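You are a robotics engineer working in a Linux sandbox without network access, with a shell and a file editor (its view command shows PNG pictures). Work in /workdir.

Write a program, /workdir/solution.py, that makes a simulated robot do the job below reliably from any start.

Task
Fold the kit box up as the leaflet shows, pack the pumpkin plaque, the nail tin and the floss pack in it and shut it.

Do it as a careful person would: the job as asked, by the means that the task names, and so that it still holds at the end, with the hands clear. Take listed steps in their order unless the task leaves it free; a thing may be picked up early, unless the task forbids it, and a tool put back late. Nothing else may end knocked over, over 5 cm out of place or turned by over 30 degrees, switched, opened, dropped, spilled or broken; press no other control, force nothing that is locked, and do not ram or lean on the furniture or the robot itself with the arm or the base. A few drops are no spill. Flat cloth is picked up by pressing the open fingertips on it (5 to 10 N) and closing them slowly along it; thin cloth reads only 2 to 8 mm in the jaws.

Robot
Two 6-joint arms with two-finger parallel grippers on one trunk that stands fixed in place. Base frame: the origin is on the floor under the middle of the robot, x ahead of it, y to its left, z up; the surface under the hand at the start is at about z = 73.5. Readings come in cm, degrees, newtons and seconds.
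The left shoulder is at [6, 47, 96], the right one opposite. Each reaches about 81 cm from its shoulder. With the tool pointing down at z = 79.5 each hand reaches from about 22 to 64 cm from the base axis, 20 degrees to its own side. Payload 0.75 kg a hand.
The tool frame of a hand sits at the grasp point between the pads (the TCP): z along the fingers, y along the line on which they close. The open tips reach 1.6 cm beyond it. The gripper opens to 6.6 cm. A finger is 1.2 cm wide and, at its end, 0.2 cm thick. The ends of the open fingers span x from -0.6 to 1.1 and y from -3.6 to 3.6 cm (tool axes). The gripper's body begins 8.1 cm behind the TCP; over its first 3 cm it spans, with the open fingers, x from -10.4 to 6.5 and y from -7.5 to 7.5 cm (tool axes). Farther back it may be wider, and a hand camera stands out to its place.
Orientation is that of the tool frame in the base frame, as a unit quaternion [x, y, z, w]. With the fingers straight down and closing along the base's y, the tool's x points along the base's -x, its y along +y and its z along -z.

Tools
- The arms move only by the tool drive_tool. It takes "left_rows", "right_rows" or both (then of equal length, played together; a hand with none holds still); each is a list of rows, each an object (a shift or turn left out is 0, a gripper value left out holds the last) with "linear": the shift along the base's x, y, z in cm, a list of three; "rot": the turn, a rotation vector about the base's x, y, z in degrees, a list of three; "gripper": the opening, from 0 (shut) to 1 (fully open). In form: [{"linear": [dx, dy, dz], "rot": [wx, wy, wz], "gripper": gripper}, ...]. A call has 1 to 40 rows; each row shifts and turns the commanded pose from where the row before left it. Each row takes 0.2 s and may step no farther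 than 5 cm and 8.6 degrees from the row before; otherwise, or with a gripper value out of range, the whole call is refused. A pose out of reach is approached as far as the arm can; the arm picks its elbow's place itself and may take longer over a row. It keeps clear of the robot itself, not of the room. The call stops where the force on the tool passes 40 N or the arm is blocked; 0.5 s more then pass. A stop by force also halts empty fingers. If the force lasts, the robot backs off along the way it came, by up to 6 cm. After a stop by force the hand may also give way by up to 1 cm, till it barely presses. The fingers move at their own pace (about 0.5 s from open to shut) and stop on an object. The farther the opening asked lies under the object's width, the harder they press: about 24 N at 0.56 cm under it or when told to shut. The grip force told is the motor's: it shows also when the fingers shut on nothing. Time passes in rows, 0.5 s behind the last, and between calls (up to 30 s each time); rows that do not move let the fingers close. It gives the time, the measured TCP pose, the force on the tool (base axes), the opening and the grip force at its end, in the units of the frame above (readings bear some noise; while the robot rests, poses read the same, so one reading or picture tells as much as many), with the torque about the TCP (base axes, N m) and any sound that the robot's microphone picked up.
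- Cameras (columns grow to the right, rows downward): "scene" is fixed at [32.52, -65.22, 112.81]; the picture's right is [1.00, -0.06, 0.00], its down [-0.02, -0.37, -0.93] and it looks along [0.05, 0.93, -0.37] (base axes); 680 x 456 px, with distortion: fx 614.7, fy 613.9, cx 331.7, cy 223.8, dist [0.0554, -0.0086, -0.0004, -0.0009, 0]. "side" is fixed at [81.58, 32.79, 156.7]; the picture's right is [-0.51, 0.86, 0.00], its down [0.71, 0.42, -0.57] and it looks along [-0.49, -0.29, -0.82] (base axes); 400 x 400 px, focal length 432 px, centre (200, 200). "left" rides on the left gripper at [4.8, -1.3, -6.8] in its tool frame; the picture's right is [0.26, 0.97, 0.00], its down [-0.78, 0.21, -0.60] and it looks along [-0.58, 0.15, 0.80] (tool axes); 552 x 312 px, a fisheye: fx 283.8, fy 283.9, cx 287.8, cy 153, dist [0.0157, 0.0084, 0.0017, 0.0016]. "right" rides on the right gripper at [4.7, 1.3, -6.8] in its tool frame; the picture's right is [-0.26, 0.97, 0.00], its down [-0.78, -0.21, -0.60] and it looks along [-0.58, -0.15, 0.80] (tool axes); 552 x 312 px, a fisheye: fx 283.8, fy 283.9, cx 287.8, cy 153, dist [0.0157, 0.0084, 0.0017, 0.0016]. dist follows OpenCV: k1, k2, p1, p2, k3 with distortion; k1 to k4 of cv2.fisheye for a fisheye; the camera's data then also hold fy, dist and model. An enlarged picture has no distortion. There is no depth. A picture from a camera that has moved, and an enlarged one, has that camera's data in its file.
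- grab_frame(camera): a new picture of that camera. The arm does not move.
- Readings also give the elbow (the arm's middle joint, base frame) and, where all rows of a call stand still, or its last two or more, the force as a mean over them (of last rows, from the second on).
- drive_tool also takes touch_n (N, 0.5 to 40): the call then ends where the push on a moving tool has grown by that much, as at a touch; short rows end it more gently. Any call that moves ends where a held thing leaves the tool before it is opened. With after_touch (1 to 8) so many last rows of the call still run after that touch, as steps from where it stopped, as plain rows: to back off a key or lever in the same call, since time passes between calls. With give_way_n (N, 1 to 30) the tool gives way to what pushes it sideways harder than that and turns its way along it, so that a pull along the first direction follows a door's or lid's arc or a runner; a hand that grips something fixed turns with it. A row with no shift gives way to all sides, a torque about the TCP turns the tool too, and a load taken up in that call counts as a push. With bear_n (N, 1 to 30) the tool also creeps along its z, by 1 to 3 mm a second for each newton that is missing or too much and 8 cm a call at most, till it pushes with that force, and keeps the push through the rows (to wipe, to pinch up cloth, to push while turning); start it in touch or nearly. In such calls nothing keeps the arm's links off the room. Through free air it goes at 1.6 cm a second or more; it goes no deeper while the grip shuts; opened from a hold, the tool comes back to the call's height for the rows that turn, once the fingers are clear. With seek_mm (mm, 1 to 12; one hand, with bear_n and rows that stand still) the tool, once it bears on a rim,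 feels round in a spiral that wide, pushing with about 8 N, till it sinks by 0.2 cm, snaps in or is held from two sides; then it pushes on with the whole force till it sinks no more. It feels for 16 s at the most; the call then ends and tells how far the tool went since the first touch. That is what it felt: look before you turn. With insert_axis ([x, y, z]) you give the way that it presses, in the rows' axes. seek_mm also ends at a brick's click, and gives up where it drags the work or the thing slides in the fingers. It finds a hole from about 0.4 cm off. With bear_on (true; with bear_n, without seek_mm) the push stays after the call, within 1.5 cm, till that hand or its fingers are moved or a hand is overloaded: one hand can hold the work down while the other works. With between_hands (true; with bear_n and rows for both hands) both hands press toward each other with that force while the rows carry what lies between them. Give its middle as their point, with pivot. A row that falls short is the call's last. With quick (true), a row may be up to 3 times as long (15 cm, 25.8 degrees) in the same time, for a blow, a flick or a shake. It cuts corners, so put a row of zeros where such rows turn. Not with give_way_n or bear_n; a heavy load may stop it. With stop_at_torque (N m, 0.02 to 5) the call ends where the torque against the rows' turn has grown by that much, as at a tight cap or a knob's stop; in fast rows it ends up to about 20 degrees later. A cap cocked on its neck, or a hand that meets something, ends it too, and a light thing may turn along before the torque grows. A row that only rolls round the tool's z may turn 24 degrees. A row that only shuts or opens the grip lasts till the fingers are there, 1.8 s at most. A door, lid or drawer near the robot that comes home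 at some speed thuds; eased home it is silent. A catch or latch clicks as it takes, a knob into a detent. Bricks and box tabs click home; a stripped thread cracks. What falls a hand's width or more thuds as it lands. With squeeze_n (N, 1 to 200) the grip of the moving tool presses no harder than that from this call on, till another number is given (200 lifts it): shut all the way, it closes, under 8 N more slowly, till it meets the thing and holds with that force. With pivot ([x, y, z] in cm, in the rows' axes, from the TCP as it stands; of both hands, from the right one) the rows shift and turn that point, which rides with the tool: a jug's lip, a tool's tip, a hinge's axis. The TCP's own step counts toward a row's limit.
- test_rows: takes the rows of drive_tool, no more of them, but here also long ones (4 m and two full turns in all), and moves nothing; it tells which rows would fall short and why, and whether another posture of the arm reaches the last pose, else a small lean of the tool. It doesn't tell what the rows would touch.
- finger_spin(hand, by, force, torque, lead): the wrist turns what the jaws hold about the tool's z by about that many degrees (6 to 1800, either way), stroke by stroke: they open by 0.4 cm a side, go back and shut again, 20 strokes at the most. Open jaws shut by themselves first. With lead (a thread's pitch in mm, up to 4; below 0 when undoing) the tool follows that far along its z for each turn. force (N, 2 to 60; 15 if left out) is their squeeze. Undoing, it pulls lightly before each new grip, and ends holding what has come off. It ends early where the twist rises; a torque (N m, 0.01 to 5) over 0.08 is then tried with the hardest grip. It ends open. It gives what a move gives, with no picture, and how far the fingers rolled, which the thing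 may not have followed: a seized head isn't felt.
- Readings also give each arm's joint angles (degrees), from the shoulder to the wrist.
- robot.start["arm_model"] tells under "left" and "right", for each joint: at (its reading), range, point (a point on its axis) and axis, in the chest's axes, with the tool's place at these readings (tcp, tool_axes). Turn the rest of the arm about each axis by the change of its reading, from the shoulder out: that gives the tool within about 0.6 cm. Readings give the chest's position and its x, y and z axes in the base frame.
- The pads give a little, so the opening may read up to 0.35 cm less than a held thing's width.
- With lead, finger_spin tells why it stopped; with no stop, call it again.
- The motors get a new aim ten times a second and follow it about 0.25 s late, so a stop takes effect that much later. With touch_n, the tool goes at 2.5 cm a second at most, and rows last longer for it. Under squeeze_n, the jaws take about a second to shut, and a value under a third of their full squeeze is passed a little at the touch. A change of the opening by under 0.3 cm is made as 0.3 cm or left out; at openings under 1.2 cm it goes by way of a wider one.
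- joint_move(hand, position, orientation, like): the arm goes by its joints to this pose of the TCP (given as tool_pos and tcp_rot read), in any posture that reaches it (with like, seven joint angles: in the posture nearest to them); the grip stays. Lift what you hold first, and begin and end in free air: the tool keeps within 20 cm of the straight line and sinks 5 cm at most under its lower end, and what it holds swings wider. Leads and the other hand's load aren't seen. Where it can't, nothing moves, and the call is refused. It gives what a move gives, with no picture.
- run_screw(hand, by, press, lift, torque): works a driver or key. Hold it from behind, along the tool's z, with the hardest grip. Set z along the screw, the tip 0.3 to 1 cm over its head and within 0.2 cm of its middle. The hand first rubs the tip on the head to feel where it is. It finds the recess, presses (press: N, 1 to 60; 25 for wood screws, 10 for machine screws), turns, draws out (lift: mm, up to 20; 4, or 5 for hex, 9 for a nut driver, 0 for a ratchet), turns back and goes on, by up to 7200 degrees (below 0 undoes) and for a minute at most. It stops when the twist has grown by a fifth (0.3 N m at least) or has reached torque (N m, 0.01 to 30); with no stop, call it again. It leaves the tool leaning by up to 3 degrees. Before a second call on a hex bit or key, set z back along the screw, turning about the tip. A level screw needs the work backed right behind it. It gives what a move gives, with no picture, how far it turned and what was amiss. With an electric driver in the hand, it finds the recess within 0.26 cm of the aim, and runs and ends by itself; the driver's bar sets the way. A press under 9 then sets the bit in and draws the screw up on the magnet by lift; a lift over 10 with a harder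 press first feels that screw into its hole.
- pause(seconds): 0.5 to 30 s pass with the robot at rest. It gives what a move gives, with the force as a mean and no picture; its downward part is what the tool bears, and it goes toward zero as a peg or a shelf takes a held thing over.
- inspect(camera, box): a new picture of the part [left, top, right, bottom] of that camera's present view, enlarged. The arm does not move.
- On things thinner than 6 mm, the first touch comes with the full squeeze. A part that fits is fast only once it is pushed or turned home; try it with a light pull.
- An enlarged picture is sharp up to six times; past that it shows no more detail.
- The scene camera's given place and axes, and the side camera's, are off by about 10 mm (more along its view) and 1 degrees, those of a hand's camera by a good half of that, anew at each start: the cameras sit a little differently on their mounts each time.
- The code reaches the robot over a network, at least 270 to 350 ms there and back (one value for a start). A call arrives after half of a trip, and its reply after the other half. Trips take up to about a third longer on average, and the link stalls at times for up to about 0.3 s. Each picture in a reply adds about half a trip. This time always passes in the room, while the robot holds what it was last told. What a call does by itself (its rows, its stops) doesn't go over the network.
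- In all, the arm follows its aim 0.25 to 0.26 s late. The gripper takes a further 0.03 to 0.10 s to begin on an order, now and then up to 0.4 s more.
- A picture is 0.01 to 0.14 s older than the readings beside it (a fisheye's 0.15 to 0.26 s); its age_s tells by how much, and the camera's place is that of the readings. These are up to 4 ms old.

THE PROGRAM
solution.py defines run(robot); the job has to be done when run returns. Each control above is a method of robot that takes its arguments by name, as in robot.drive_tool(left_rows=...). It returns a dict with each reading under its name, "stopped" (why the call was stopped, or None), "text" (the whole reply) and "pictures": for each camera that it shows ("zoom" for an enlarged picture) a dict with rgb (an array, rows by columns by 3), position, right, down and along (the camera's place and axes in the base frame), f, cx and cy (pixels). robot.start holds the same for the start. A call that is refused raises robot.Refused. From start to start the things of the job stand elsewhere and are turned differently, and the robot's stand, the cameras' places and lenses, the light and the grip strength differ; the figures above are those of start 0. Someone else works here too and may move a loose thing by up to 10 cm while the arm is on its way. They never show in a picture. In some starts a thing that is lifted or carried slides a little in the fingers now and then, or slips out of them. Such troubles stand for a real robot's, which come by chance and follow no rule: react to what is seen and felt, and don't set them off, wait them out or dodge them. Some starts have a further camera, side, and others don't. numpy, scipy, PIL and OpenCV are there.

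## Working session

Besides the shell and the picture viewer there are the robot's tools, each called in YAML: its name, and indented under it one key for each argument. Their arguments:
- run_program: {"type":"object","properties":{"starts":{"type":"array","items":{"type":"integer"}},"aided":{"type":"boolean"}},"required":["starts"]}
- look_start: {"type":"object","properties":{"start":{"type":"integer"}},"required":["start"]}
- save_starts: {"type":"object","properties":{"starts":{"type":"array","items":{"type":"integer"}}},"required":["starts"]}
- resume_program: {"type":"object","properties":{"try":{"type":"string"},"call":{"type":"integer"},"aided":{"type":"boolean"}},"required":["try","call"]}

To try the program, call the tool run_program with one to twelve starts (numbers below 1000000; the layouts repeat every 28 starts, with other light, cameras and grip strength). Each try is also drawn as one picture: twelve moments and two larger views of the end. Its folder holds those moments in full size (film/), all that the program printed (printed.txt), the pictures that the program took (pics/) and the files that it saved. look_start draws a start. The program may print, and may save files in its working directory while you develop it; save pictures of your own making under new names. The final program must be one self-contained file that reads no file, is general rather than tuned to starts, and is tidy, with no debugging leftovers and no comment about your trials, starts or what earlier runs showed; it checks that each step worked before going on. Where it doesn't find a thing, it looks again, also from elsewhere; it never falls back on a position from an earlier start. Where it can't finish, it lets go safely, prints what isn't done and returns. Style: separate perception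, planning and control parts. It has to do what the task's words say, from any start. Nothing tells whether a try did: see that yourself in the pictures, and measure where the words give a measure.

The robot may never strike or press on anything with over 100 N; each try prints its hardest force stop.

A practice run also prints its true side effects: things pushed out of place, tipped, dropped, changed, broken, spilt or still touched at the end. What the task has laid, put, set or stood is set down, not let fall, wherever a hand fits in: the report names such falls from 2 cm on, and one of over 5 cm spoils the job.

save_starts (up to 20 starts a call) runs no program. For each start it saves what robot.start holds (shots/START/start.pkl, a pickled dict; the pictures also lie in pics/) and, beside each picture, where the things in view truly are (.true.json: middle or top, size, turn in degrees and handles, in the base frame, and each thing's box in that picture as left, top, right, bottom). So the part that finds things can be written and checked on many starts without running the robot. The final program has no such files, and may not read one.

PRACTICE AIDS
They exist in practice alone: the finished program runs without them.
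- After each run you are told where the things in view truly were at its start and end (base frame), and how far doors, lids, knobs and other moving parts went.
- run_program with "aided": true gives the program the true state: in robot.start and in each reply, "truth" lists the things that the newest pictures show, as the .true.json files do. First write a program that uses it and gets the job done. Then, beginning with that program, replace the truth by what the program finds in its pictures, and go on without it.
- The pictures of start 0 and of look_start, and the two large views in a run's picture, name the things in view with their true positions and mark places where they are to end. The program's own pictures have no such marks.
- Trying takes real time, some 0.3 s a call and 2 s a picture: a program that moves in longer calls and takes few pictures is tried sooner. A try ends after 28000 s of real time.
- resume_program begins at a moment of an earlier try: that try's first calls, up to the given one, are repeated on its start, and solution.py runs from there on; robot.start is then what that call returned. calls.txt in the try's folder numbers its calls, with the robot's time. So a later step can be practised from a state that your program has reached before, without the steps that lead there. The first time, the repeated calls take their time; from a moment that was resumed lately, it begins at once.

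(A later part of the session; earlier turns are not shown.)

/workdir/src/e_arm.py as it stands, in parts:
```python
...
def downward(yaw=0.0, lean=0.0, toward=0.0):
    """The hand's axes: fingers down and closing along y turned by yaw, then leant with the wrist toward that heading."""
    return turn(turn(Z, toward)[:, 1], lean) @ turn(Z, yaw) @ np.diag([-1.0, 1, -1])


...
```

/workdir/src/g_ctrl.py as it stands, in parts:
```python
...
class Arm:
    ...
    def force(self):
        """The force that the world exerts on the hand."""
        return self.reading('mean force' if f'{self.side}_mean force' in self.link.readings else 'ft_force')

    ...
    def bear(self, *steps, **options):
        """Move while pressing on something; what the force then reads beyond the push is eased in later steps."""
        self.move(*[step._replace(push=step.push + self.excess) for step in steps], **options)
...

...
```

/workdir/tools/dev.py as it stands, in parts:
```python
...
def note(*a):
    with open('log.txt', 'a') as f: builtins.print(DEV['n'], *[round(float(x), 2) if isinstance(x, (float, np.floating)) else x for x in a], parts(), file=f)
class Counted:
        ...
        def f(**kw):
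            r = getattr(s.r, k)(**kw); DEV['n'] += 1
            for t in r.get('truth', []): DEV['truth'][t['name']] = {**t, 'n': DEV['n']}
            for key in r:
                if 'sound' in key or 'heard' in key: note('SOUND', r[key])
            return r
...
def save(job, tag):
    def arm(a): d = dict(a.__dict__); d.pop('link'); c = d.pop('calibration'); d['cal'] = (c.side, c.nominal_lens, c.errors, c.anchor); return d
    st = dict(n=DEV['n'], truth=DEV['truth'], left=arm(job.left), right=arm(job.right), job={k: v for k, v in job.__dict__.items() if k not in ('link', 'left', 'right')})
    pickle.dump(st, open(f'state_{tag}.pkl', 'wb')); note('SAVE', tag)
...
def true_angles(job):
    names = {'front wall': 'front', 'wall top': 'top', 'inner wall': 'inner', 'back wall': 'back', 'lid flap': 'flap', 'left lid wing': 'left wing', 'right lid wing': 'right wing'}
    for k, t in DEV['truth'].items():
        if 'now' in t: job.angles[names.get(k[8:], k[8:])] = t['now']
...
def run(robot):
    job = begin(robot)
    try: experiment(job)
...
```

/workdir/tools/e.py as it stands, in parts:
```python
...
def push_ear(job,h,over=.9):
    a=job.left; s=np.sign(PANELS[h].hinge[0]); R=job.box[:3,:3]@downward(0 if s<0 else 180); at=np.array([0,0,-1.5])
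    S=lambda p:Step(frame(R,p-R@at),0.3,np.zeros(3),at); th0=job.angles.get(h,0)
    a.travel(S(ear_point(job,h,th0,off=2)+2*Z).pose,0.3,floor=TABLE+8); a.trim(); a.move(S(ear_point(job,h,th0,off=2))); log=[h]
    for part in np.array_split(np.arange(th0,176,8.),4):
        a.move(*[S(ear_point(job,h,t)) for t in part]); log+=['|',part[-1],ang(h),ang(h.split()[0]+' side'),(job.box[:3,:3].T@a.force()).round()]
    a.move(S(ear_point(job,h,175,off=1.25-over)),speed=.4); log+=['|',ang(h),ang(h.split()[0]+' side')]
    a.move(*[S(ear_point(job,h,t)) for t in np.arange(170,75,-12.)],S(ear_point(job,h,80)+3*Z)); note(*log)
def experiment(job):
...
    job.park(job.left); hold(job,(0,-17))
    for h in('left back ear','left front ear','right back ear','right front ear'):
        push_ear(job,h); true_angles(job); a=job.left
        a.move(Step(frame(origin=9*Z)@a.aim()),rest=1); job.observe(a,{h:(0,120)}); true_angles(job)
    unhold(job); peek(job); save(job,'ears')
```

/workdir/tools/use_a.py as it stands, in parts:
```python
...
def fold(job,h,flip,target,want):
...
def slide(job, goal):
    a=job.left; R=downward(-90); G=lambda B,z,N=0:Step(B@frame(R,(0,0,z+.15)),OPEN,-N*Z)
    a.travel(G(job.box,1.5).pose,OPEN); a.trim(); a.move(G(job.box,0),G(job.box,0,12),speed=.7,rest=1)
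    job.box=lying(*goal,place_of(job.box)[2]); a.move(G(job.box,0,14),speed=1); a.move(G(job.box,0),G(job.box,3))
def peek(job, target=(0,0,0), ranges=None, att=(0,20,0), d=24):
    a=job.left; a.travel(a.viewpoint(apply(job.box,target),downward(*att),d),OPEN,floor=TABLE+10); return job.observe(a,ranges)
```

resume_program:
  try: "038_start16"
  call: 103
  aided: true

```text
start 16: the program ran to its end; ended at 364 s after 67 calls; force stops 0; side effects: kit inner is still touched; picture: runs/040_start16/film.png
truly, at the start (base frame, cm): kit box middle [35.7, 11.0, 73.6], turned 5.0 degrees; pumpkin plaque middle [47.9, -13.1, 74.3], turned -20.0 degrees; kit box inside top [35.7, 11.2, 73.8], turned 5.0 degrees; nail tin middle [25.0, -16.9, 74.3], turned -88.0 degrees; floss pack middle [33.8, -16.2, 74.3], turned 161.0 degrees; kit box left side middle [25.4, 10.2, 73.6], turned to -0.0 degrees (shut 90.0, open 0.0); kit box front wall middle [36.5, 0.7, 73.6], turned to -0.0 degrees (shut 90.0, open 0.0); kit box back wall middle [34.8, 21.3, 73.6], turned to -0.0 degrees (shut 90.0, open 0.0); string pin middle [30.8, -23.6, 75.9], turned -90.0 degrees; kit box right side middle [46.0, 11.9, 73.6], turned to -0.0 degrees (shut 90.0, open 0.0); string pin middle [26.8, -23.6, 75.9], turned -90.0 degrees; kit box left front ear middle [26.3, -0.1, 73.6], turned to -0.0 degrees (shut 90.0, open 0.0); string pin middle [34.8, -23.6, 75.9], turned -90.0 degrees; kit box wall top middle [36.8, -2.2, 73.6], turned to -0.0 degrees (shut 90.0, open 0.0); kit box left back ear middle [24.6, 20.4, 73.6], turned to 0.0 degrees (shut 90.0, open 0.0); string pin middle [38.8, -23.6, 75.9], turned -90.0 degrees
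truly, at the end (base frame, cm): kit box middle [31.6, 17.2, 73.7], turned 7.0 degrees; pumpkin plaque middle [47.9, -13.1, 74.3], turned -20.0 degrees; kit box inside top [31.6, 17.4, 73.8], turned 7.0 degrees; nail tin middle [25.0, -16.9, 74.3], turned -88.0 degrees; floss pack middle [33.8, -16.2, 74.3], turned 161.0 degrees; kit box inner wall middle [33.5, 1.0, 73.6], turned to 0.0 degrees (shut 90.0, open 0.0); kit box wall top middle [33.2, 4.0, 73.6], turned to -0.0 degrees (shut 90.0, open 0.0); kit box left back ear middle [21.9, 26.3, 76.2], turned to 0.0 degrees (shut 90.0, open 0.0); kit box front wall middle [32.8, 6.9, 73.7], turned to -0.0 degrees (shut 90.0, open 0.0); kit box left front ear middle [24.4, 6.0, 76.2], turned to -0.0 degrees (shut 90.0, open 0.0); kit box right front ear middle [41.1, 8.0, 76.2], turned to -0.8 degrees (shut 90.0, open 0.0); kit box left side middle [23.2, 16.2, 76.2], turned to 71.5 degrees (shut 90.0, open 0.0); kit box left lid wing middle [20.0, 36.4, 73.7], turned to 0.0 degrees (shut 90.0, open 0.0); kit box back wall middle [30.4, 27.4, 73.7], turned to 0.0 degrees (shut 90.0, open 0.0); kit box lid middle [29.2, 37.2, 73.6], turned to -0.0 degrees (shut 90.0, open 0.0); kit box right side middle [39.8, 18.2, 76.2], turned to 76.9 degrees (shut 90.0, open 0.0)
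truly, parts that move: kit box left side turns from 90 (shut) to 0 (open) degrees: -0 at the start, -0 to 72.4 on the way, 71.5 at the end; kit box front wall turns from 90 (shut) to 0 (open) degrees: -0 at the start, -0 to 0.1 on the way, -0 at the end; kit box back wall turns from 90 (shut) to 0 (open) degrees: -0 at the start, -0 to -0 on the way, 0 at the end; kit box right side turns from 90 (shut) to 0 (open) degrees: -0 at the start, -0 to 137.8 on the way, 76.9 at the end; kit box left front ear turns from 90 (shut) to 0 (open) degrees: -0 at the start, -0 to -0 on the way, -0 at the end; kit box wall top turns from 90 (shut) to 0 (open) degrees: -0 at the start, -0 to -0 on the way, -0 at the end; kit box left back ear turns from 90 (shut) to 0 (open) degrees: 0 at the start, 0 to 0 on the way, 0 at the end; kit box inner wall turns from 90 (shut) to 0 (open) degrees: -0 at the start, -0 to -0 on the way, 0 at the end
```

```bash
cd /workdir && tools/lg
```

```text
== 040_start16
109 seen [35.29 17.07 6.24] {} 0.97 315 [35.2,16.9 6 ls=72]
111 seen [35.2 17.05 6.49] {} 1.0 96 [35.2,16.9 6 ls=72]
130 right side scoop | 9 u0.2 w5.4 g12 N20 | 18 u0.2 w5.3 g11 N20 | 26 u0.0 w5.0 g8 N18 | 36 u0.2 w4.9 g13 N21 | 17 u0.2 w4.3 g0 N19 [7 -6.89 -7 ] [34.9,16.8 7 ls=72 rs=17]
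133 seen [34.39 17.55 5.98] {'right side': (35.0)} 0.82 77 [34.1,17.1 7 ls=72 rs=17]
141 right side hoist 0.97 | 33 u1.0 w5.6 g9 N18 | 48 u0.6 w5.0 g4 N18 | 62 u0.6 w4.8 g10 N24 [3.36 -2.24 -4.42] [33.8,17.2 7 ls=72 rs=62]
144 seen [33.64 17.61 6.55] {'right side': (33.4)} 1.0 96 [33.5,17.3 7 ls=72 rs=30]
150 right side close 1.46 | 52 u0.7 w3.4 g1 N11 (60,0,3.9) | 80 u0.7 w2.3 g0 N14 (89,17,2.7) | 113 u0.8 w1.1 g0 N18 (118,38,1.7) [33.1,17.3 7 ls=72 rs=113]
153 seen [32.43 17.55 6.41] {'right side': (60.6)} 0.96 75 [32.2,17.3 7 ls=72 rs=60]
160 right side close 3.41 | 89 u3.0 w4.1 g0 N12 (85,13,4.7) | 118 u3.0 w3.1 g0 N18 (114,38,3.8) | 138 u2.8 w1.8 g6 N12 (138,38,2.3) [32.5,17.4 7 ls=72 rs=138 rbe=-3 rfe=-3]
163 seen [32 17.51 5.85] {'right side': (77.8)} 0.8 63 [31.6,17.2 7 ls=72 rs=77]
165 seen [31.72 17.44 6.92] {} 0.91 253 [31.6,17.2 7 ls=72 rs=77]
165 SAVE sides [31.6,17.2 7 ls=72 rs=77]
169 hold 30 p [0.1 -17.03 0.22] e [0.1 -0 0 ] [0.4 0.1 -0.3] F [5 6 19] w 0.0 0.0 [31.6,17.2 7 ls=72 rs=77]
170 ^^^^^^^^^^^^^^^^^
 File "solution.py", line 630, in travel
 self.move(Step(over[0]), *[Step(p, opening) for p in way + [over[1], pose]], speed=3.2, spin=6.5, rest=1, squeeze=200)
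 ~~~~~~~~~^^^^^^^^^^^^^^^^^^^^^^^^^^^^^^^^^^^^^^^^^^^^^^^^^^^^^^^^^^^^^^^^^^^^^^^^^^^^^^^^^^^^^^^^^^^^^^^^^^^^^^^^^^^^^
 File "solution.py", line 600, in move
 way = way[self.send(way[:40], squeeze, carrying):]
 ~~~~~~~~~^^^^^^^^^^^^^^^^^^^^^^^^^^^^^
 File "solution.py", line 616, in send
 raise Trouble(f'the {self.side} hand fell short: {stop or short[0]}')
<run_path>.Trouble: the left hand fell short: row 10 (row 10: the arm would meet the robot's body; short by 2.8 cm and 0.0 degrees)
 [31.6,17.2 7 ls=72 rs=77]
```

```bash
cd /workdir && python3 - <<'E'
p='src/g_ctrl.py'; s=open(p).read()
s=s.replace("self.excess = np.clip(self.excess + (0.25, 0.25, 0.6) * (self.force() + steps[-1].push), -7, 7)","self.excess = np.clip(self.excess + 0.6 * Z * (self.force() + steps[-1].push), -7, 7)")
open(p,'w').write(s)
s=open('tools/e.py').read()
s=s.replace("downward(0 if s<0 else 0)","downward(0 if s<0 else 180)")
s=s.replace("""    slide(job,(34,17)); peek(job); fold(job,'right side',-1,138,70); true_angles(job); peek(job); save(job,'sides')
""","""    slide(job,(36.5,17)); peek(job); save(job,'sides')
""")
s=s.replace("('left back ear','right back ear','left front ear','right front ear')","('left back ear','left front ear','right back ear','right front ear')")
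open('tools/e.py','w').write(s)
p='tools/dev.py'; s=open(p).read()
s=s.replace("    except Exception: note(traceback.format_exc()[-700:])","    except Exception as e: note('FAIL', repr(e)[:300], [(f.name, f.lineno) for f in traceback.extract_tb(e.__traceback__)][1:])")
open(p,'w').write(s)
E
python3 tools/mk.py 040 sides
```

```text
/workdir/runs/040_start16/state_sides.pkl call 165
```

resume_program:
  try: "040_start16"
  call: 165
  aided: true

```text
start 16: the program ran to its end; ended at 476 s after 54 calls; force stops 0; side effects: none; picture: runs/041_start16/film.png
truly, at the start (base frame, cm): kit box middle [35.7, 11.0, 73.6], turned 5.0 degrees; pumpkin plaque middle [47.9, -13.1, 74.3], turned -20.0 degrees; kit box inside top [35.7, 11.2, 73.8], turned 5.0 degrees; nail tin middle [25.0, -16.9, 74.3], turned -88.0 degrees; floss pack middle [33.8, -16.2, 74.3], turned 161.0 degrees; kit box left side middle [25.4, 10.2, 73.6], turned to -0.0 degrees (shut 90.0, open 0.0); kit box front wall middle [36.5, 0.7, 73.6], turned to -0.0 degrees (shut 90.0, open 0.0); kit box back wall middle [34.8, 21.3, 73.6], turned to -0.0 degrees (shut 90.0, open 0.0); string pin middle [30.8, -23.6, 75.9], turned -90.0 degrees; kit box right side middle [46.0, 11.9, 73.6], turned to -0.0 degrees (shut 90.0, open 0.0); string pin middle [26.8, -23.6, 75.9], turned -90.0 degrees; kit box left front ear middle [26.3, -0.1, 73.6], turned to -0.0 degrees (shut 90.0, open 0.0); string pin middle [34.8, -23.6, 75.9], turned -90.0 degrees; kit box wall top middle [36.8, -2.2, 73.6], turned to -0.0 degrees (shut 90.0, open 0.0); kit box left back ear middle [24.6, 20.4, 73.6], turned to 0.0 degrees (shut 90.0, open 0.0); string pin middle [38.8, -23.6, 75.9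], turned -90.0 degrees
truly, at the end (base frame, cm): kit box middle [33.9, 16.4, 73.7], turned 12.0 degrees; pumpkin plaque middle [47.9, -13.1, 74.3], turned -20.0 degrees; kit box inside top [33.8, 16.5, 73.8], turned 12.0 degrees; nail tin middle [25.0, -16.9, 74.3], turned -88.0 degrees; floss pack middle [33.8, -16.2, 74.3], turned 161.0 degrees; kit box left side middle [25.6, 14.7, 76.2], turned to 72.2 degrees (shut 90.0, open 0.0); kit box right side middle [41.9, 18.0, 76.2], turned to 76.9 degrees (shut 90.0, open 0.0); kit box left front ear middle [27.7, 4.6, 76.2], turned to 1.4 degrees (shut 90.0, open 0.0); kit box front wall middle [35.9, 6.3, 73.7], turned to 0.0 degrees (shut 90.0, open 0.0); kit box left back ear middle [23.6, 24.7, 76.2], turned to 1.3 degrees (shut 90.0, open 0.0); kit box right front ear middle [44.0, 8.0, 76.2], turned to 1.0 degrees (shut 90.0, open 0.0); kit box back wall middle [31.8, 26.5, 73.7], turned to -0.0 degrees (shut 90.0, open 0.0); kit box wall top middle [36.5, 3.3, 73.7], turned to -0.1 degrees (shut 90.0, open 0.0); kit box right back ear middle [39.9, 28.1, 76.2], turned to -1.1 degrees (shut 90.0, open 0.0); kit box inner wall middle [37.1, 0.4, 73.6], turned to 0.1 degrees (shut 90.0, open 0.0); string pin middle [34.8, -28.4, 75.9], turned -90.0 degrees
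truly, parts that move: kit box left side turns from 90 (shut) to 0 (open) degrees: -0 at the start, -0 to 116.6 on the way, 72.2 at the end; kit box front wall turns from 90 (shut) to 0 (open) degrees: -0 at the start, -4.9 to 1.2 on the way, 0 at the end; kit box back wall turns from 90 (shut) to 0 (open) degrees: -0 at the start, -4.7 to 1.3 on the way, -0 at the end; kit box right side turns from 90 (shut) to 0 (open) degrees: -0 at the start, -0 to 137.8 on the way, 76.9 at the end; kit box left front ear turns from 90 (shut) to 0 (open) degrees: -0 at the start, -0.1 to 8.8 on the way, 1.4 at the end; kit box wall top turns from 90 (shut) to 0 (open) degrees: -0 at the start, -0.2 to 1.1 on the way, -0.1 at the end; kit box left back ear turns from 90 (shut) to 0 (open) degrees: 0 at the start, 0 to 11.6 on the way, 1.3 at the end; kit box inner wall turns from 90 (shut) to 0 (open) degrees: -0 at the start, -0 to 2.4 on the way, 0.1 at the end
```

```bash
cd /workdir && tools/lg
```

```text
== 041_start16
171 seen [35.55 16.55 7.75] {} 0.89 235 [35.4,16.3 8 ls=71 rs=76]
171 SAVE sides [35.4,16.3 8 ls=71 rs=76]
175 hold 30 p [0.07 -17.03 0.23] e [0.1 -0 0 ] [0 0 -0] F [5 4 22] w 0.0 0.0 [35.4,16.3 8 ls=71 rs=76]
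183 left back ear | 40.0 9 92 [-3 3 -0] | 88.0 12 113 [-3 3 2] | 128.0 1 117 [-3 2 2] | 168.0 1 107 [-1 1 5] | 1 94 [35.4,16.3 8 ls=72 rs=76]
185 seen [35.45 16.63 7.45] {'left back ear': (1.3)} 0.92 189 [35.4,16.3 8 ls=72 rs=76]
193 left front ear | 39.9 7 89 [-1 0 -1] | 87.9 9 109 [-0 -5 -1] | 135.9 1 113 [0 -4 -1] | 175.9 1 101 [1 -5 2] | 1 94 [35.4,16.3 8 ls=73 rs=76]
195 seen [35.47 16.41 7.29] {'left front ear': (92.0)} 0.8 151 [35.4,16.3 8 ls=72 rs=76]
203 right back ear | 39.3 8 95 [4 -2 -2] | 87.3 12 116 [1 2 1] | 135.3 1 121 [-2 2 1] | 175.3 1 106 [-1 3 1] | 1 97 [35.4,16.3 8 ls=72 rs=77]
205 seen [35.63 16.68 7.72] {'right back ear': (8.0)} 0.92 136 [35.4,16.3 8 ls=72 rs=77]
213 right front ear | 39.3 6 95 [6 -7 -2] | 87.3 8 116 [5 -5 0] | 135.3 2 123 [5 -14 -1] | 175.3 2 113 [-3 -10 4] | 2 105 [33.9,16.4 12 ls=72 rs=77]
215 seen [34.13 16.73 11.69] {'right front ear': (10.0)} 0.86 78 [33.9,16.4 12 ls=72 rs=77]
219 seen [34 16.63 11.64] {} 0.92 249 [33.9,16.4 12 ls=72 rs=77]
219 SAVE ears [33.9,16.4 12 ls=72 rs=77]
```

```bash
cd /workdir && ls -la . src tools notes && wc -l src/*.py tools/*.py
```

```text
.:
total 92
drwxr-xr-x  9 agent agent  4096 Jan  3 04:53 .
drwxr-xr-x 22 root  root   4096 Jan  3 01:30 ..
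drwxr-xr-x  2 agent agent  4096 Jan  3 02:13 notes
drwxr-xr-x  2 agent agent  4096 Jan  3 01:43 pics
drwxr-xr-x 43 agent agent  4096 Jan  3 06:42 runs
drwxr-xr-x 30 agent agent  4096 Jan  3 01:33 shots
-rw-r--r--  1 agent agent 56801 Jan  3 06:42 solution.py
drwxr-xr-x  2 agent agent  4096 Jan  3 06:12 src
drwxr-xr-x  3 agent agent  4096 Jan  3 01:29 start0
drwxr-xr-x  2 agent agent  4096 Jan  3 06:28 tools

notes:
total 16
drwxr-xr-x 2 agent agent 4096 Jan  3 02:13 .
drwxr-xr-x 9 agent agent 4096 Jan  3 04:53 ..

src:
total 60
drwxr-xr-x 2 agent agent 4096 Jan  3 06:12 .
drwxr-xr-x 9 agent agent 4096 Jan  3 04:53 ..
-rw-r--r-- 1 agent agent 1152 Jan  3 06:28 a_geom.py
-rw-r--r-- 1 agent agent 4137 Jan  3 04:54 b_model.py
-rw-r--r-- 1 agent agent 2627 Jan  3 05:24 c_view.py
-rw-r--r-- 1 agent agent 8357 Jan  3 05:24 d_fit.py
-rw-r--r-- 1 agent agent 7370 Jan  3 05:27 e_arm.py
-rw-r--r-- 1 agent agent 8086 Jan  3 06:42 g_ctrl.py
-rw-r--r-- 1 agent agent 2553 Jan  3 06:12 h_crease.py
-rw-r--r-- 1 agent agent 3603 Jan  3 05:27 k_job.py

tools:
total 112
drwxr-xr-x 2 agent agent 4096 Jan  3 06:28 .
drwxr-xr-x 9 agent agent 4096 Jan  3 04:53 ..
-rw-r--r-- 1 agent agent  991 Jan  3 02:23 an1.py
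-rw-r--r-- 1 agent agent  951 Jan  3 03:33 an2.py
-rw-r--r-- 1 agent agent 1169 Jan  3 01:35 cam.py
-rw-r--r-- 1 agent agent 3330 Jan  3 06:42 dev.py
-rw-r--r-- 1 agent agent 1856 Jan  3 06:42 e.py
-rw-r--r-- 1 agent agent 2758 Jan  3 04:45 e0.py
-rw-r--r-- 1 agent agent 1165 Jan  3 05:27 e_old030.py
-rw-r--r-- 1 agent agent 2404 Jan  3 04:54 f1.py
-rw-r--r-- 1 agent agent  910 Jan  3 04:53 f2.py
-rw-r--r-- 1 agent agent 1852 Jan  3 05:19 f3.py
-rw-r--r-- 1 agent agent  839 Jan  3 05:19 f4.py
-rw-r--r-- 1 agent agent 4113 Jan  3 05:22 f5.py
-rw-r--r-- 1 agent agent 1436 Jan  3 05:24 f6.py
-rw-r--r-- 1 agent agent 1026 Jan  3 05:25 f7.py
-rw-r--r-- 1 agent agent 1879 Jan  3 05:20 lay.py
-rwxr-xr-x 1 agent agent  245 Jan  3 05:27 lg
-rw-r--r-- 1 agent agent  261 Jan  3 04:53 lib.py
-rw-r--r-- 1 agent agent  665 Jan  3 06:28 mk.py
-rw-r--r-- 1 agent agent  612 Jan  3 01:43 mont.py
-rw-r--r-- 1 agent agent 3962 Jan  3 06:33 use_a.py
-rw-r--r-- 1 agent agent 3946 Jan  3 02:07 x0.py
-rw-r--r-- 1 agent agent 4825 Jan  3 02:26 x1.py
-rw-r--r-- 1 agent agent 5672 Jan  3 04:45 x2.py
   50 src/a_geom.py
   86 src/b_model.py
   53 src/c_view.py
  153 src/d_fit.py
  144 src/e_arm.py
  159 src/g_ctrl.py
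   50 src/h_crease.py
   67 src/k_job.py
   17 tools/an1.py
   20 tools/an2.py
   25 tools/cam.py
   54 tools/dev.py
   25 tools/e.py
   49 tools/e0.py
   21 tools/e_old030.py
   38 tools/f1.py
   14 tools/f2.py
   26 tools/f3.py
   13 tools/f4.py
   67 tools/f5.py
   20 tools/f6.py
   15 tools/f7.py
   29 tools/lay.py
    6 tools/lib.py
    8 tools/mk.py
   10 tools/mont.py
   61 tools/use_a.py
   78 tools/x0.py
   87 tools/x1.py
   99 tools/x2.py
 1544 total
```

```bash
cd /workdir && cat src/a_geom.py src/b_model.py src/c_view.py src/d_fit.py
```

```text
import re
from collections import namedtuple

import cv2
import numpy as np
from scipy.ndimage import gaussian_filter1d
from scipy.spatial.transform import Rotation

# ---------------------------------------------------------------- geometry
X, Y, Z = np.eye(3)
TABLE = 73.5


def turn(axis, degrees):
    return cv2.Rodrigues(np.asarray(axis, float) * np.radians(degrees))[0]


def rotvec(matrix):
    return Rotation.from_matrix(matrix).as_rotvec(degrees=True)


def frame(rotation=np.eye(3), origin=(0, 0, 0)):
    pose = np.eye(4)
    pose[:3, :3], pose[:3, 3] = rotation, origin
    return pose


def twist(six):
    """The frame given by a shift (cm) and a rotation vector (degrees)."""
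    return frame(turn(six[3:], 1.0), six[:3])


def untwist(pose):
    return np.r_[pose[:3, 3], rotvec(pose[:3, :3])]


def about(point, axis, degrees):
    rotation = turn(axis, degrees)
    return frame(rotation, point - rotation @ point)


def apply(pose, points):
    return np.asarray(points, float) @ pose[:3, :3].T + pose[:3, 3]


def unit(vectors):
    return vectors / (np.linalg.norm(vectors, axis=-1, keepdims=True) + 1e-12)


inv = np.linalg.inv


# ---------------------------------------------------------------- the kit box
# Box frame: origin in the middle of the base, at half the card's thickness; y points to the lid.
HALF_CARD = 0.15


class Panel:
    """A stiff piece of the blank; hinge, outward direction and outline are given for the flat blank."""

    def __init__(self, parent, hinge, outward, outline):
        self.parent = parent
        self.hinge, self.outward = np.r_[hinge, 0.0], np.r_[outward, 0.0]
        self.axis = np.cross(self.outward, Z)
        corners = np.array(outline, float)
        if cv2.contourArea(corners.astype(np.float32), True) < 0:
            corners = corners[::-1]
        self.corners = corners
        self.depth = np.max((corners - hinge) @ outward)

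    def holds(self, xy):
        a, b = self.corners, np.roll(self.corners, -1, 0)
        x, y = xy[:, :1], xy[:, 1:2]
        crossing = a[:, 0] + (y - a[:, 1]) * (b[:, 0] - a[:, 0]) / (b[:, 1] - a[:, 1] + 1e-12)
        return (((a[:, 1] > y) != (b[:, 1] > y)) & (x < crossing)).sum(1) % 2 == 1


def mirrored(half):
    return half + [(-x, y) for x, y in half[::-1]]


def make_panels():
    panels = {
        'base': Panel(None, (0, 0), (1, 0), mirrored([(7.65, -7.65), (7.65, 7.65)])),
        'front': Panel('base', (0, -7.65), (0, -1), mirrored([(7.8, -7.65), (7.8, -12.96)])),
        'top': Panel('front', (0, -12.96), (0, -1), mirrored([(7.35, -12.96), (7.33, -13.64)])),
        'inner': Panel('top', (0, -13.64), (0, -1), mirrored(
            [(7.33, -13.64), (7.08, -18.62), (5.99, -18.62), (5.7, -18.9), (2.7, -18.9), (2.4, -18.62)])),
        'back': Panel('base', (0, 7.65), (0, 1), mirrored([(7.67, 7.65), (7.67, 12.95)])),
        'lid': Panel('back', (0, 12.95), (0, 1), mirrored([(7.28, 12.95), (7.28, 27.2)])),
        'flap': Panel('lid', (0, 27.2), (0, 1), mirrored([(6.72, 27.2), (5.6, 31.62)])),
    }
    side = [(7.65, -7.35), (12.97, -7.35), (12.97, 7.35), (7.65, 7.35)]
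    ear = [(8.0, 7.35), (12.78, 7.35), (12.78, 11.2), (11.8, 13.21), (8.0, 13.21)]
    wing = [(7.28, 13.44), (8.12, 13.62), (8.96, 14.15), (9.93, 15.18), (10.88, 16.62), (11.73, 18.32),
            (11.73, 24.75), (7.28, 26.48)]
    for name, s in (('left', -1), ('right', 1)):
        panels[name + ' side'] = Panel('base', (7.65 * s, 0), (s, 0), np.multiply(side, (s, 1)))
        panels[name + ' wing'] = Panel('lid', (7.14 * s, 21.5), (s, 0), np.multiply(wing, (s, 1)))
        for end, t in (('front', -1), ('back', 1)):
            panels[f'{name} {end} ear'] = Panel(name + ' side', (12.8 * s, 7.35 * t), (0, t), np.multiply(ear, (s, t)))
    return panels


PANELS = make_panels()
SLOTS = [Panel('base', (0, 0), (1, 0), np.multiply([(2.36, -7.23), (6.04, -7.23), (6.04, -6.77), (2.36, -6.77)], (s, 1)))
         for s in (-1, 1)]


def panel_frames(angles):
    """For each panel, the frame that takes its flat coordinates to the box frame."""
    frames = {}
    for name, panel in PANELS.items():
        frames[name] = np.eye(4) if panel.parent is None else (
            frames[panel.parent] @ about(panel.hinge, panel.axis, angles.get(name, 0.0)))
    return frames


def cut_edges(spacing=0.4):
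    """Points along the card's cut edges: panel number, flat position, outward normal."""
    owners, points, normals = [], [], []
    outlines = list(enumerate(p.corners for p in PANELS.values())) + [(0, slot.corners[::-1]) for slot in SLOTS]
    for owner, corners in outlines:
        for a, b in zip(corners, np.roll(corners, -1, 0)):
            count = int(np.linalg.norm(b - a) / spacing)
            xy = a + np.outer((np.arange(count) + 0.5) / max(count, 1), b - a)
            normal = unit(np.array([b[1] - a[1], a[0] - b[0]]))
            beyond = xy + 0.12 * normal
            free = ~np.any([p.holds(beyond) for p in PANELS.values()], 0) | np.any([s.holds(beyond) for s in SLOTS], 0)
            owners += [owner] * free.sum()
            points += [np.r_[p, 0] for p in xy[free]]
            normals += [np.r_[normal, 0]] * free.sum()
    return np.array(owners), np.array(points), np.array(normals)


EDGE_OWNER, EDGE_POINT, EDGE_NORMAL = cut_edges()


# ---------------------------------------------------------------- perception: pictures
class View:
    """A picture with its lens model; pose takes camera coordinates to the base frame, as the robot tells it."""

    def __init__(self, picture):
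        self.rgb = np.asarray(picture['rgb'], np.float32)
        self.pose = frame(np.column_stack([picture[k] for k in ('right', 'down', 'along')]), picture['position'])
        self.focal = np.array([picture['f'], picture.get('fy', picture['f'])])
        self.centre = np.array([picture['cx'], picture['cy']])
        self.fisheye = picture.get('model') == 'fisheye'
        self.dist = np.array(picture.get('dist', np.zeros(5)), float)
        self.size = np.array(self.rgb.shape[1::-1])
        self.hidden = np.zeros(self.rgb.shape[:2], np.uint8)

    def pixels(self, points):
        x, y, z = np.moveaxis(points, -1, 0)
        k = self.dist
        if self.fisheye:
            r = np.hypot(x, y) + 1e-9
            t = np.minimum(np.arctan2(r, z), 1.5)
            scale = t * np.polyval([k[3], k[2], k[1], k[0], 1], t * t) / r
        else:
            z = np.maximum(z, 1e-3)
            scale = np.polyval([k[4], k[1], k[0], 1], np.minimum((x * x + y * y) / (z * z), 1)) / z
        return np.stack([x * scale, y * scale], -1) * self.focal + self.centre

    def rays(self, pixels):
        flat = (np.asarray(pixels, float) - self.centre) / self.focal
        r = np.linalg.norm(flat, axis=-1, keepdims=True) + 1e-9
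        k, t = self.dist, r
        terms = [k[3], k[2], k[1], k[0], 1] if self.fisheye else [k[4], k[1], k[0], 1]
        for _ in range(8):
            t = r / np.polyval(terms, t * t)
        t = t if self.fisheye else np.arctan(t)
        return np.concatenate([flat / r * np.sin(t), np.cos(t)], -1)

    def sees(self, pixels, margin=3):
        inside = np.all((pixels >= margin) & (pixels <= self.size - 1 - margin), -1)
        u, v = np.moveaxis(np.clip(pixels, 0, self.size - 1).round().astype(int), -1, 0)
        return inside & (self.hidden[v, u] == 0)

    def sample(self, pixels):
        if pixels.size == 0:
            return np.zeros(pixels.shape[:-1] + (3,), np.float32)
        return cv2.remap(self.rgb, pixels.astype(np.float32), None, cv2.INTER_LINEAR, borderMode=cv2.BORDER_REPLICATE)

    def hide(self, points, margin=5):
        """Leave out the part of the picture that the hull of these points (camera coordinates) covers."""
        hull = cv2.convexHull(self.pixels(points).round().astype(np.int32))
        cv2.fillConvexPoly(self.hidden, hull, 1)
        cv2.polylines(self.hidden, [hull], True, 1, 2 * margin)


# ---------------------------------------------------------------- perception: fitting the box to a picture
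def card_colour(rgb):
    """About 0 for grey, white and green, 0.1 to 0.25 for the card."""
    return (rgb[..., 0] - rgb[..., 2]) / (rgb.sum(-1) + 40)


def first_hit(eye, points, frames):
    """Where the ray from the eye through each point first meets card (1 at the point), per panel."""
    hits = np.full((len(PANELS), len(points)), np.inf)
    for row, (name, panel) in zip(hits, PANELS.items()):
        back = inv(frames[name])
        start = apply(back, eye)
        way = apply(back, points) - start
        t = (np.sign(start[2]) * HALF_CARD - start[2]) / (way[:, 2] + 1e-9)
        met = (t > 0) & panel.holds(start[:2] + t[:, None] * way[:, :2])
        row[met] = t[met]
    return hits


class Rims:
    """The rims of the card's faces that a camera (pose in the box frame) should see, as points in its picture."""

    def __init__(self, view, camera, angles, only=None):
        frames, eye = panel_frames(angles), camera[:3, 3]
        keep = np.ones(len(EDGE_OWNER), bool) if only is None else np.isin(EDGE_OWNER, only)
        owner = EDGE_OWNER[keep]
        poses = np.array(list(frames.values()))[owner]
        normal, face = np.einsum('nij,nj->ni', poses[:, :3, :3], EDGE_NORMAL[keep]), poses[:, :3, 2]
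        middle = np.einsum('nij,nj->ni', poses[:, :3, :3], EDGE_POINT[keep]) + poses[:, :3, 3]
        sight = unit(eye - middle)
        facing = np.sum(face * sight, 1)
        points = middle + np.sign(facing)[:, None] * HALF_CARD * face
        pixels, along, out = (view.pixels(apply(inv(camera), points + 0.02 * d))
                              for d in (0, np.cross(face, normal), normal))
        across = unit((along - pixels) @ [[0, 1], [-1, 0]])
        across *= np.sign(np.sum((out - pixels) * across, 1))[:, None]
        keep = view.sees(pixels) & (np.abs(facing) > 0.12)
        hits = first_hit(eye, points[keep], frames)
        hits[owner[keep], np.arange(keep.sum())] = np.inf
        keep[keep] = hits.min(0, initial=np.inf) > 0.99
        self.view, self.owner, self.points = view, owner[keep], points[keep]
        self.pixels, self.across = pixels[keep], across[keep]
        backed = first_hit(eye, (points + 0.15 * normal)[keep], frames).min(0, initial=np.inf) < np.inf
        self.either_way = backed & (np.sum(normal * sight, 1)[keep] < 0.2)

    def measure(self, reach, blur):
        """How far (pixels) from each point the picture has a fitting edge, and its contrast."""
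        steps = np.arange(-reach - 4, reach + 4.1, 0.5)
        pixels = self.pixels[:, None] + self.across[:, None] * steps[:, None]
        rgb = gaussian_filter1d(self.view.sample(pixels), 2 * blur, axis=1)
        slope, inner = -np.gradient(rgb, axis=1)[:, 8:-8] * 5 * blur, rgb[:, 4:-12]
        fall = slope[..., 0]
        contrast = np.where(self.either_way[:, None], np.abs(fall), np.maximum(fall, fall - slope[..., 2]))
        contrast = contrast / (inner[..., 0] + 30) * (card_colour(inner) > 0.035) * self.view.sees(pixels[:, 8:-8])
        steps, rows = steps[8:-8], np.arange(len(pixels))
        peak = (contrast >= np.roll(contrast, 1, 1)) & (contrast >= np.roll(contrast, -1, 1))
        merit = peak * np.sqrt(np.maximum(contrast, 0)) * (1 - 0.6 * (steps / (reach + 1)) ** 2)
        best = merit[:, 1:-1].argmax(1) + 1
        a, b, c = (contrast[rows, best + i] for i in (-1, 0, 1))
        return steps[best] + 0.5 * np.clip(0.5 * (a - c) / (a - 2 * b + c - 1e-9), -1, 1), b * peak[rows, best]


def moved_by(hinge):
    """Numbers of the panels that turn with this hinge."""
    names = [hinge]
    for name, panel in PANELS.items():
        if panel.parent in names:
            names.append(name)
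    return [list(PANELS).index(name) for name in names]


def search_angle(view, camera, angles, hinge, low, high):
    """The angle of one hinge at which the picture shows most of its panels' rims."""
    def merit(angle):
        offset, contrast = Rims(view, camera, {**angles, hinge: angle}, moved_by(hinge)).measure(3, 1.0)
        return np.sum(np.minimum(contrast / 0.15, 1) * np.exp(-(offset / 2.5) ** 2) - 0.3)
    return max(np.arange(low, high + 0.1, 2.0), key=merit)


def fit_rims(view, camera, angles, slack, reach):
    """Move the box and its hinges till the rims lie on the picture's edges.

    slack holds the standard deviations: under 'box' those of the box's twist, under 'camera' those of
    the camera's, else of hinge angles. Gives the two twists, the angles, their covariance, the share
    of the rims that was found and their number.
    """
    hinges = [name for name in slack if name in PANELS]
    prior = 1 / np.r_[slack['box'], slack['camera'], [slack[name] for name in hinges]] ** 2
    x, reaches = np.zeros(len(prior)), [r for r in (40, 30, 20, 14, 9, 6, 4, 3, 2.5) if r <= reach]
    for reach in reaches + [2.5]:
        now = {**angles, **{name: angles.get(name, 0) + d for name, d in zip(hinges, x[12:])}}
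        lens = inv(twist(x[:6])) @ camera @ twist(x[6:12])
        rims, frames = Rims(view, lens, now), panel_frames(now)
        offset, contrast = rims.measure(reach, max(0.8, reach / 12))
        local = apply(inv(lens), rims.points)
        pull = np.stack([np.sum((view.pixels(local + 1e-3 * e) - rims.pixels) * rims.across, 1) for e in np.eye(3)], 1) * 1e3
        pull_box = pull @ lens[:3, :3].T
        columns = [pull_box, np.radians(np.cross(rims.points, pull_box)), -pull, -np.radians(np.cross(local, pull))]
        for name in hinges:
            axis, point = frames[name][:3, :3] @ PANELS[name].axis, apply(frames[name], PANELS[name].hinge)
            columns.append(np.radians(np.cross(rims.points - point, pull_box) @ axis * np.isin(rims.owner, moved_by(name)))[:, None])
        jacobian, scale, step = np.hstack(columns), max(0.7, reach / 5), 0 * x
        for _ in range(6):
            miss = offset - jacobian @ step
            weight = np.clip(contrast / 0.15, 0, 1) * (contrast > 0.04) / (1 + (miss / scale) ** 2) / (2 * scale) ** 2
            information = jacobian.T @ (jacobian * weight[:, None]) + np.diag(prior)
            step = np.linalg.solve(information, jacobian.T @ (weight * offset) - prior * x)
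        x = x + step
    found = (np.abs(miss) < 1.5) & (contrast > 0.04)
    now = {**angles, **{name: angles.get(name, 0) + d for name, d in zip(hinges, x[12:])}}
    return Fit(x[:6], x[6:12], now, inv(information), found.sum() / max(len(found), 1), int(found.sum()))


Fit = namedtuple('Fit', 'box camera angles covariance share count')


def on_table(view, camera, xs, ys, height):
    """The picture as it falls on a level plane: colours over the grid xs by ys, and where it is seen."""
    grid = np.stack(np.meshgrid(xs, ys, [height], indexing='ij'), -1)[:, :, 0]
    local = apply(inv(camera), grid)
    pixels = view.pixels(local)
    return view.sample(pixels), view.sees(pixels) & (local[..., 2] > 1)


def find_blank(views):
    """The flat blank's pose, to a centimetre or two, from (view, camera pose) pairs; and the share of it that showed."""
    xs, ys = np.arange(-15.0, 100), np.arange(-45.0, 85)
    votes = np.zeros((len(xs), len(ys)), np.float32)
    for view, camera in views:
        rgb, seen = on_table(view, camera, xs, ys, TABLE + 2 * HALF_CARD)
        votes += seen * np.where((card_colour(rgb) > 0.06) & (rgb[..., 0] > 1.04 * rgb[..., 1]), 1, -1)
    grid = np.stack(np.meshgrid(*[np.arange(-36.0, 37)] * 2, indexing='ij'), -1).reshape(-1, 2)
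    best = (-np.inf, None)
    for yaw in range(-180, 180, 3):
        flat = grid @ turn(Z, yaw)[:2, :2]
        shape = np.any([p.holds(flat) for p in PANELS.values()], 0).reshape(73, 73).astype(np.float32)
        ring = cv2.dilate(shape, np.ones((5, 5))) - shape
        score = cv2.matchTemplate(np.clip(votes, -1, 1), shape - 0.5 * ring, cv2.TM_CCORR) / shape.sum()
        i, j = np.unravel_index(score.argmax(), score.shape)
        if score[i, j] > best[0]:
            best = (score[i, j], lying(xs[i + 36], ys[j + 36], yaw))
    return best[1], best[0]


def lying(x, y, yaw):
    """The frame of the box when it lies on the table there."""
    return frame(turn(Z, yaw), (x, y, TABLE + HALF_CARD))


def place_of(pose):
    return np.array([pose[0, 3], pose[1, 3], np.degrees(np.arctan2(pose[1, 0], pose[0, 0]))])
```

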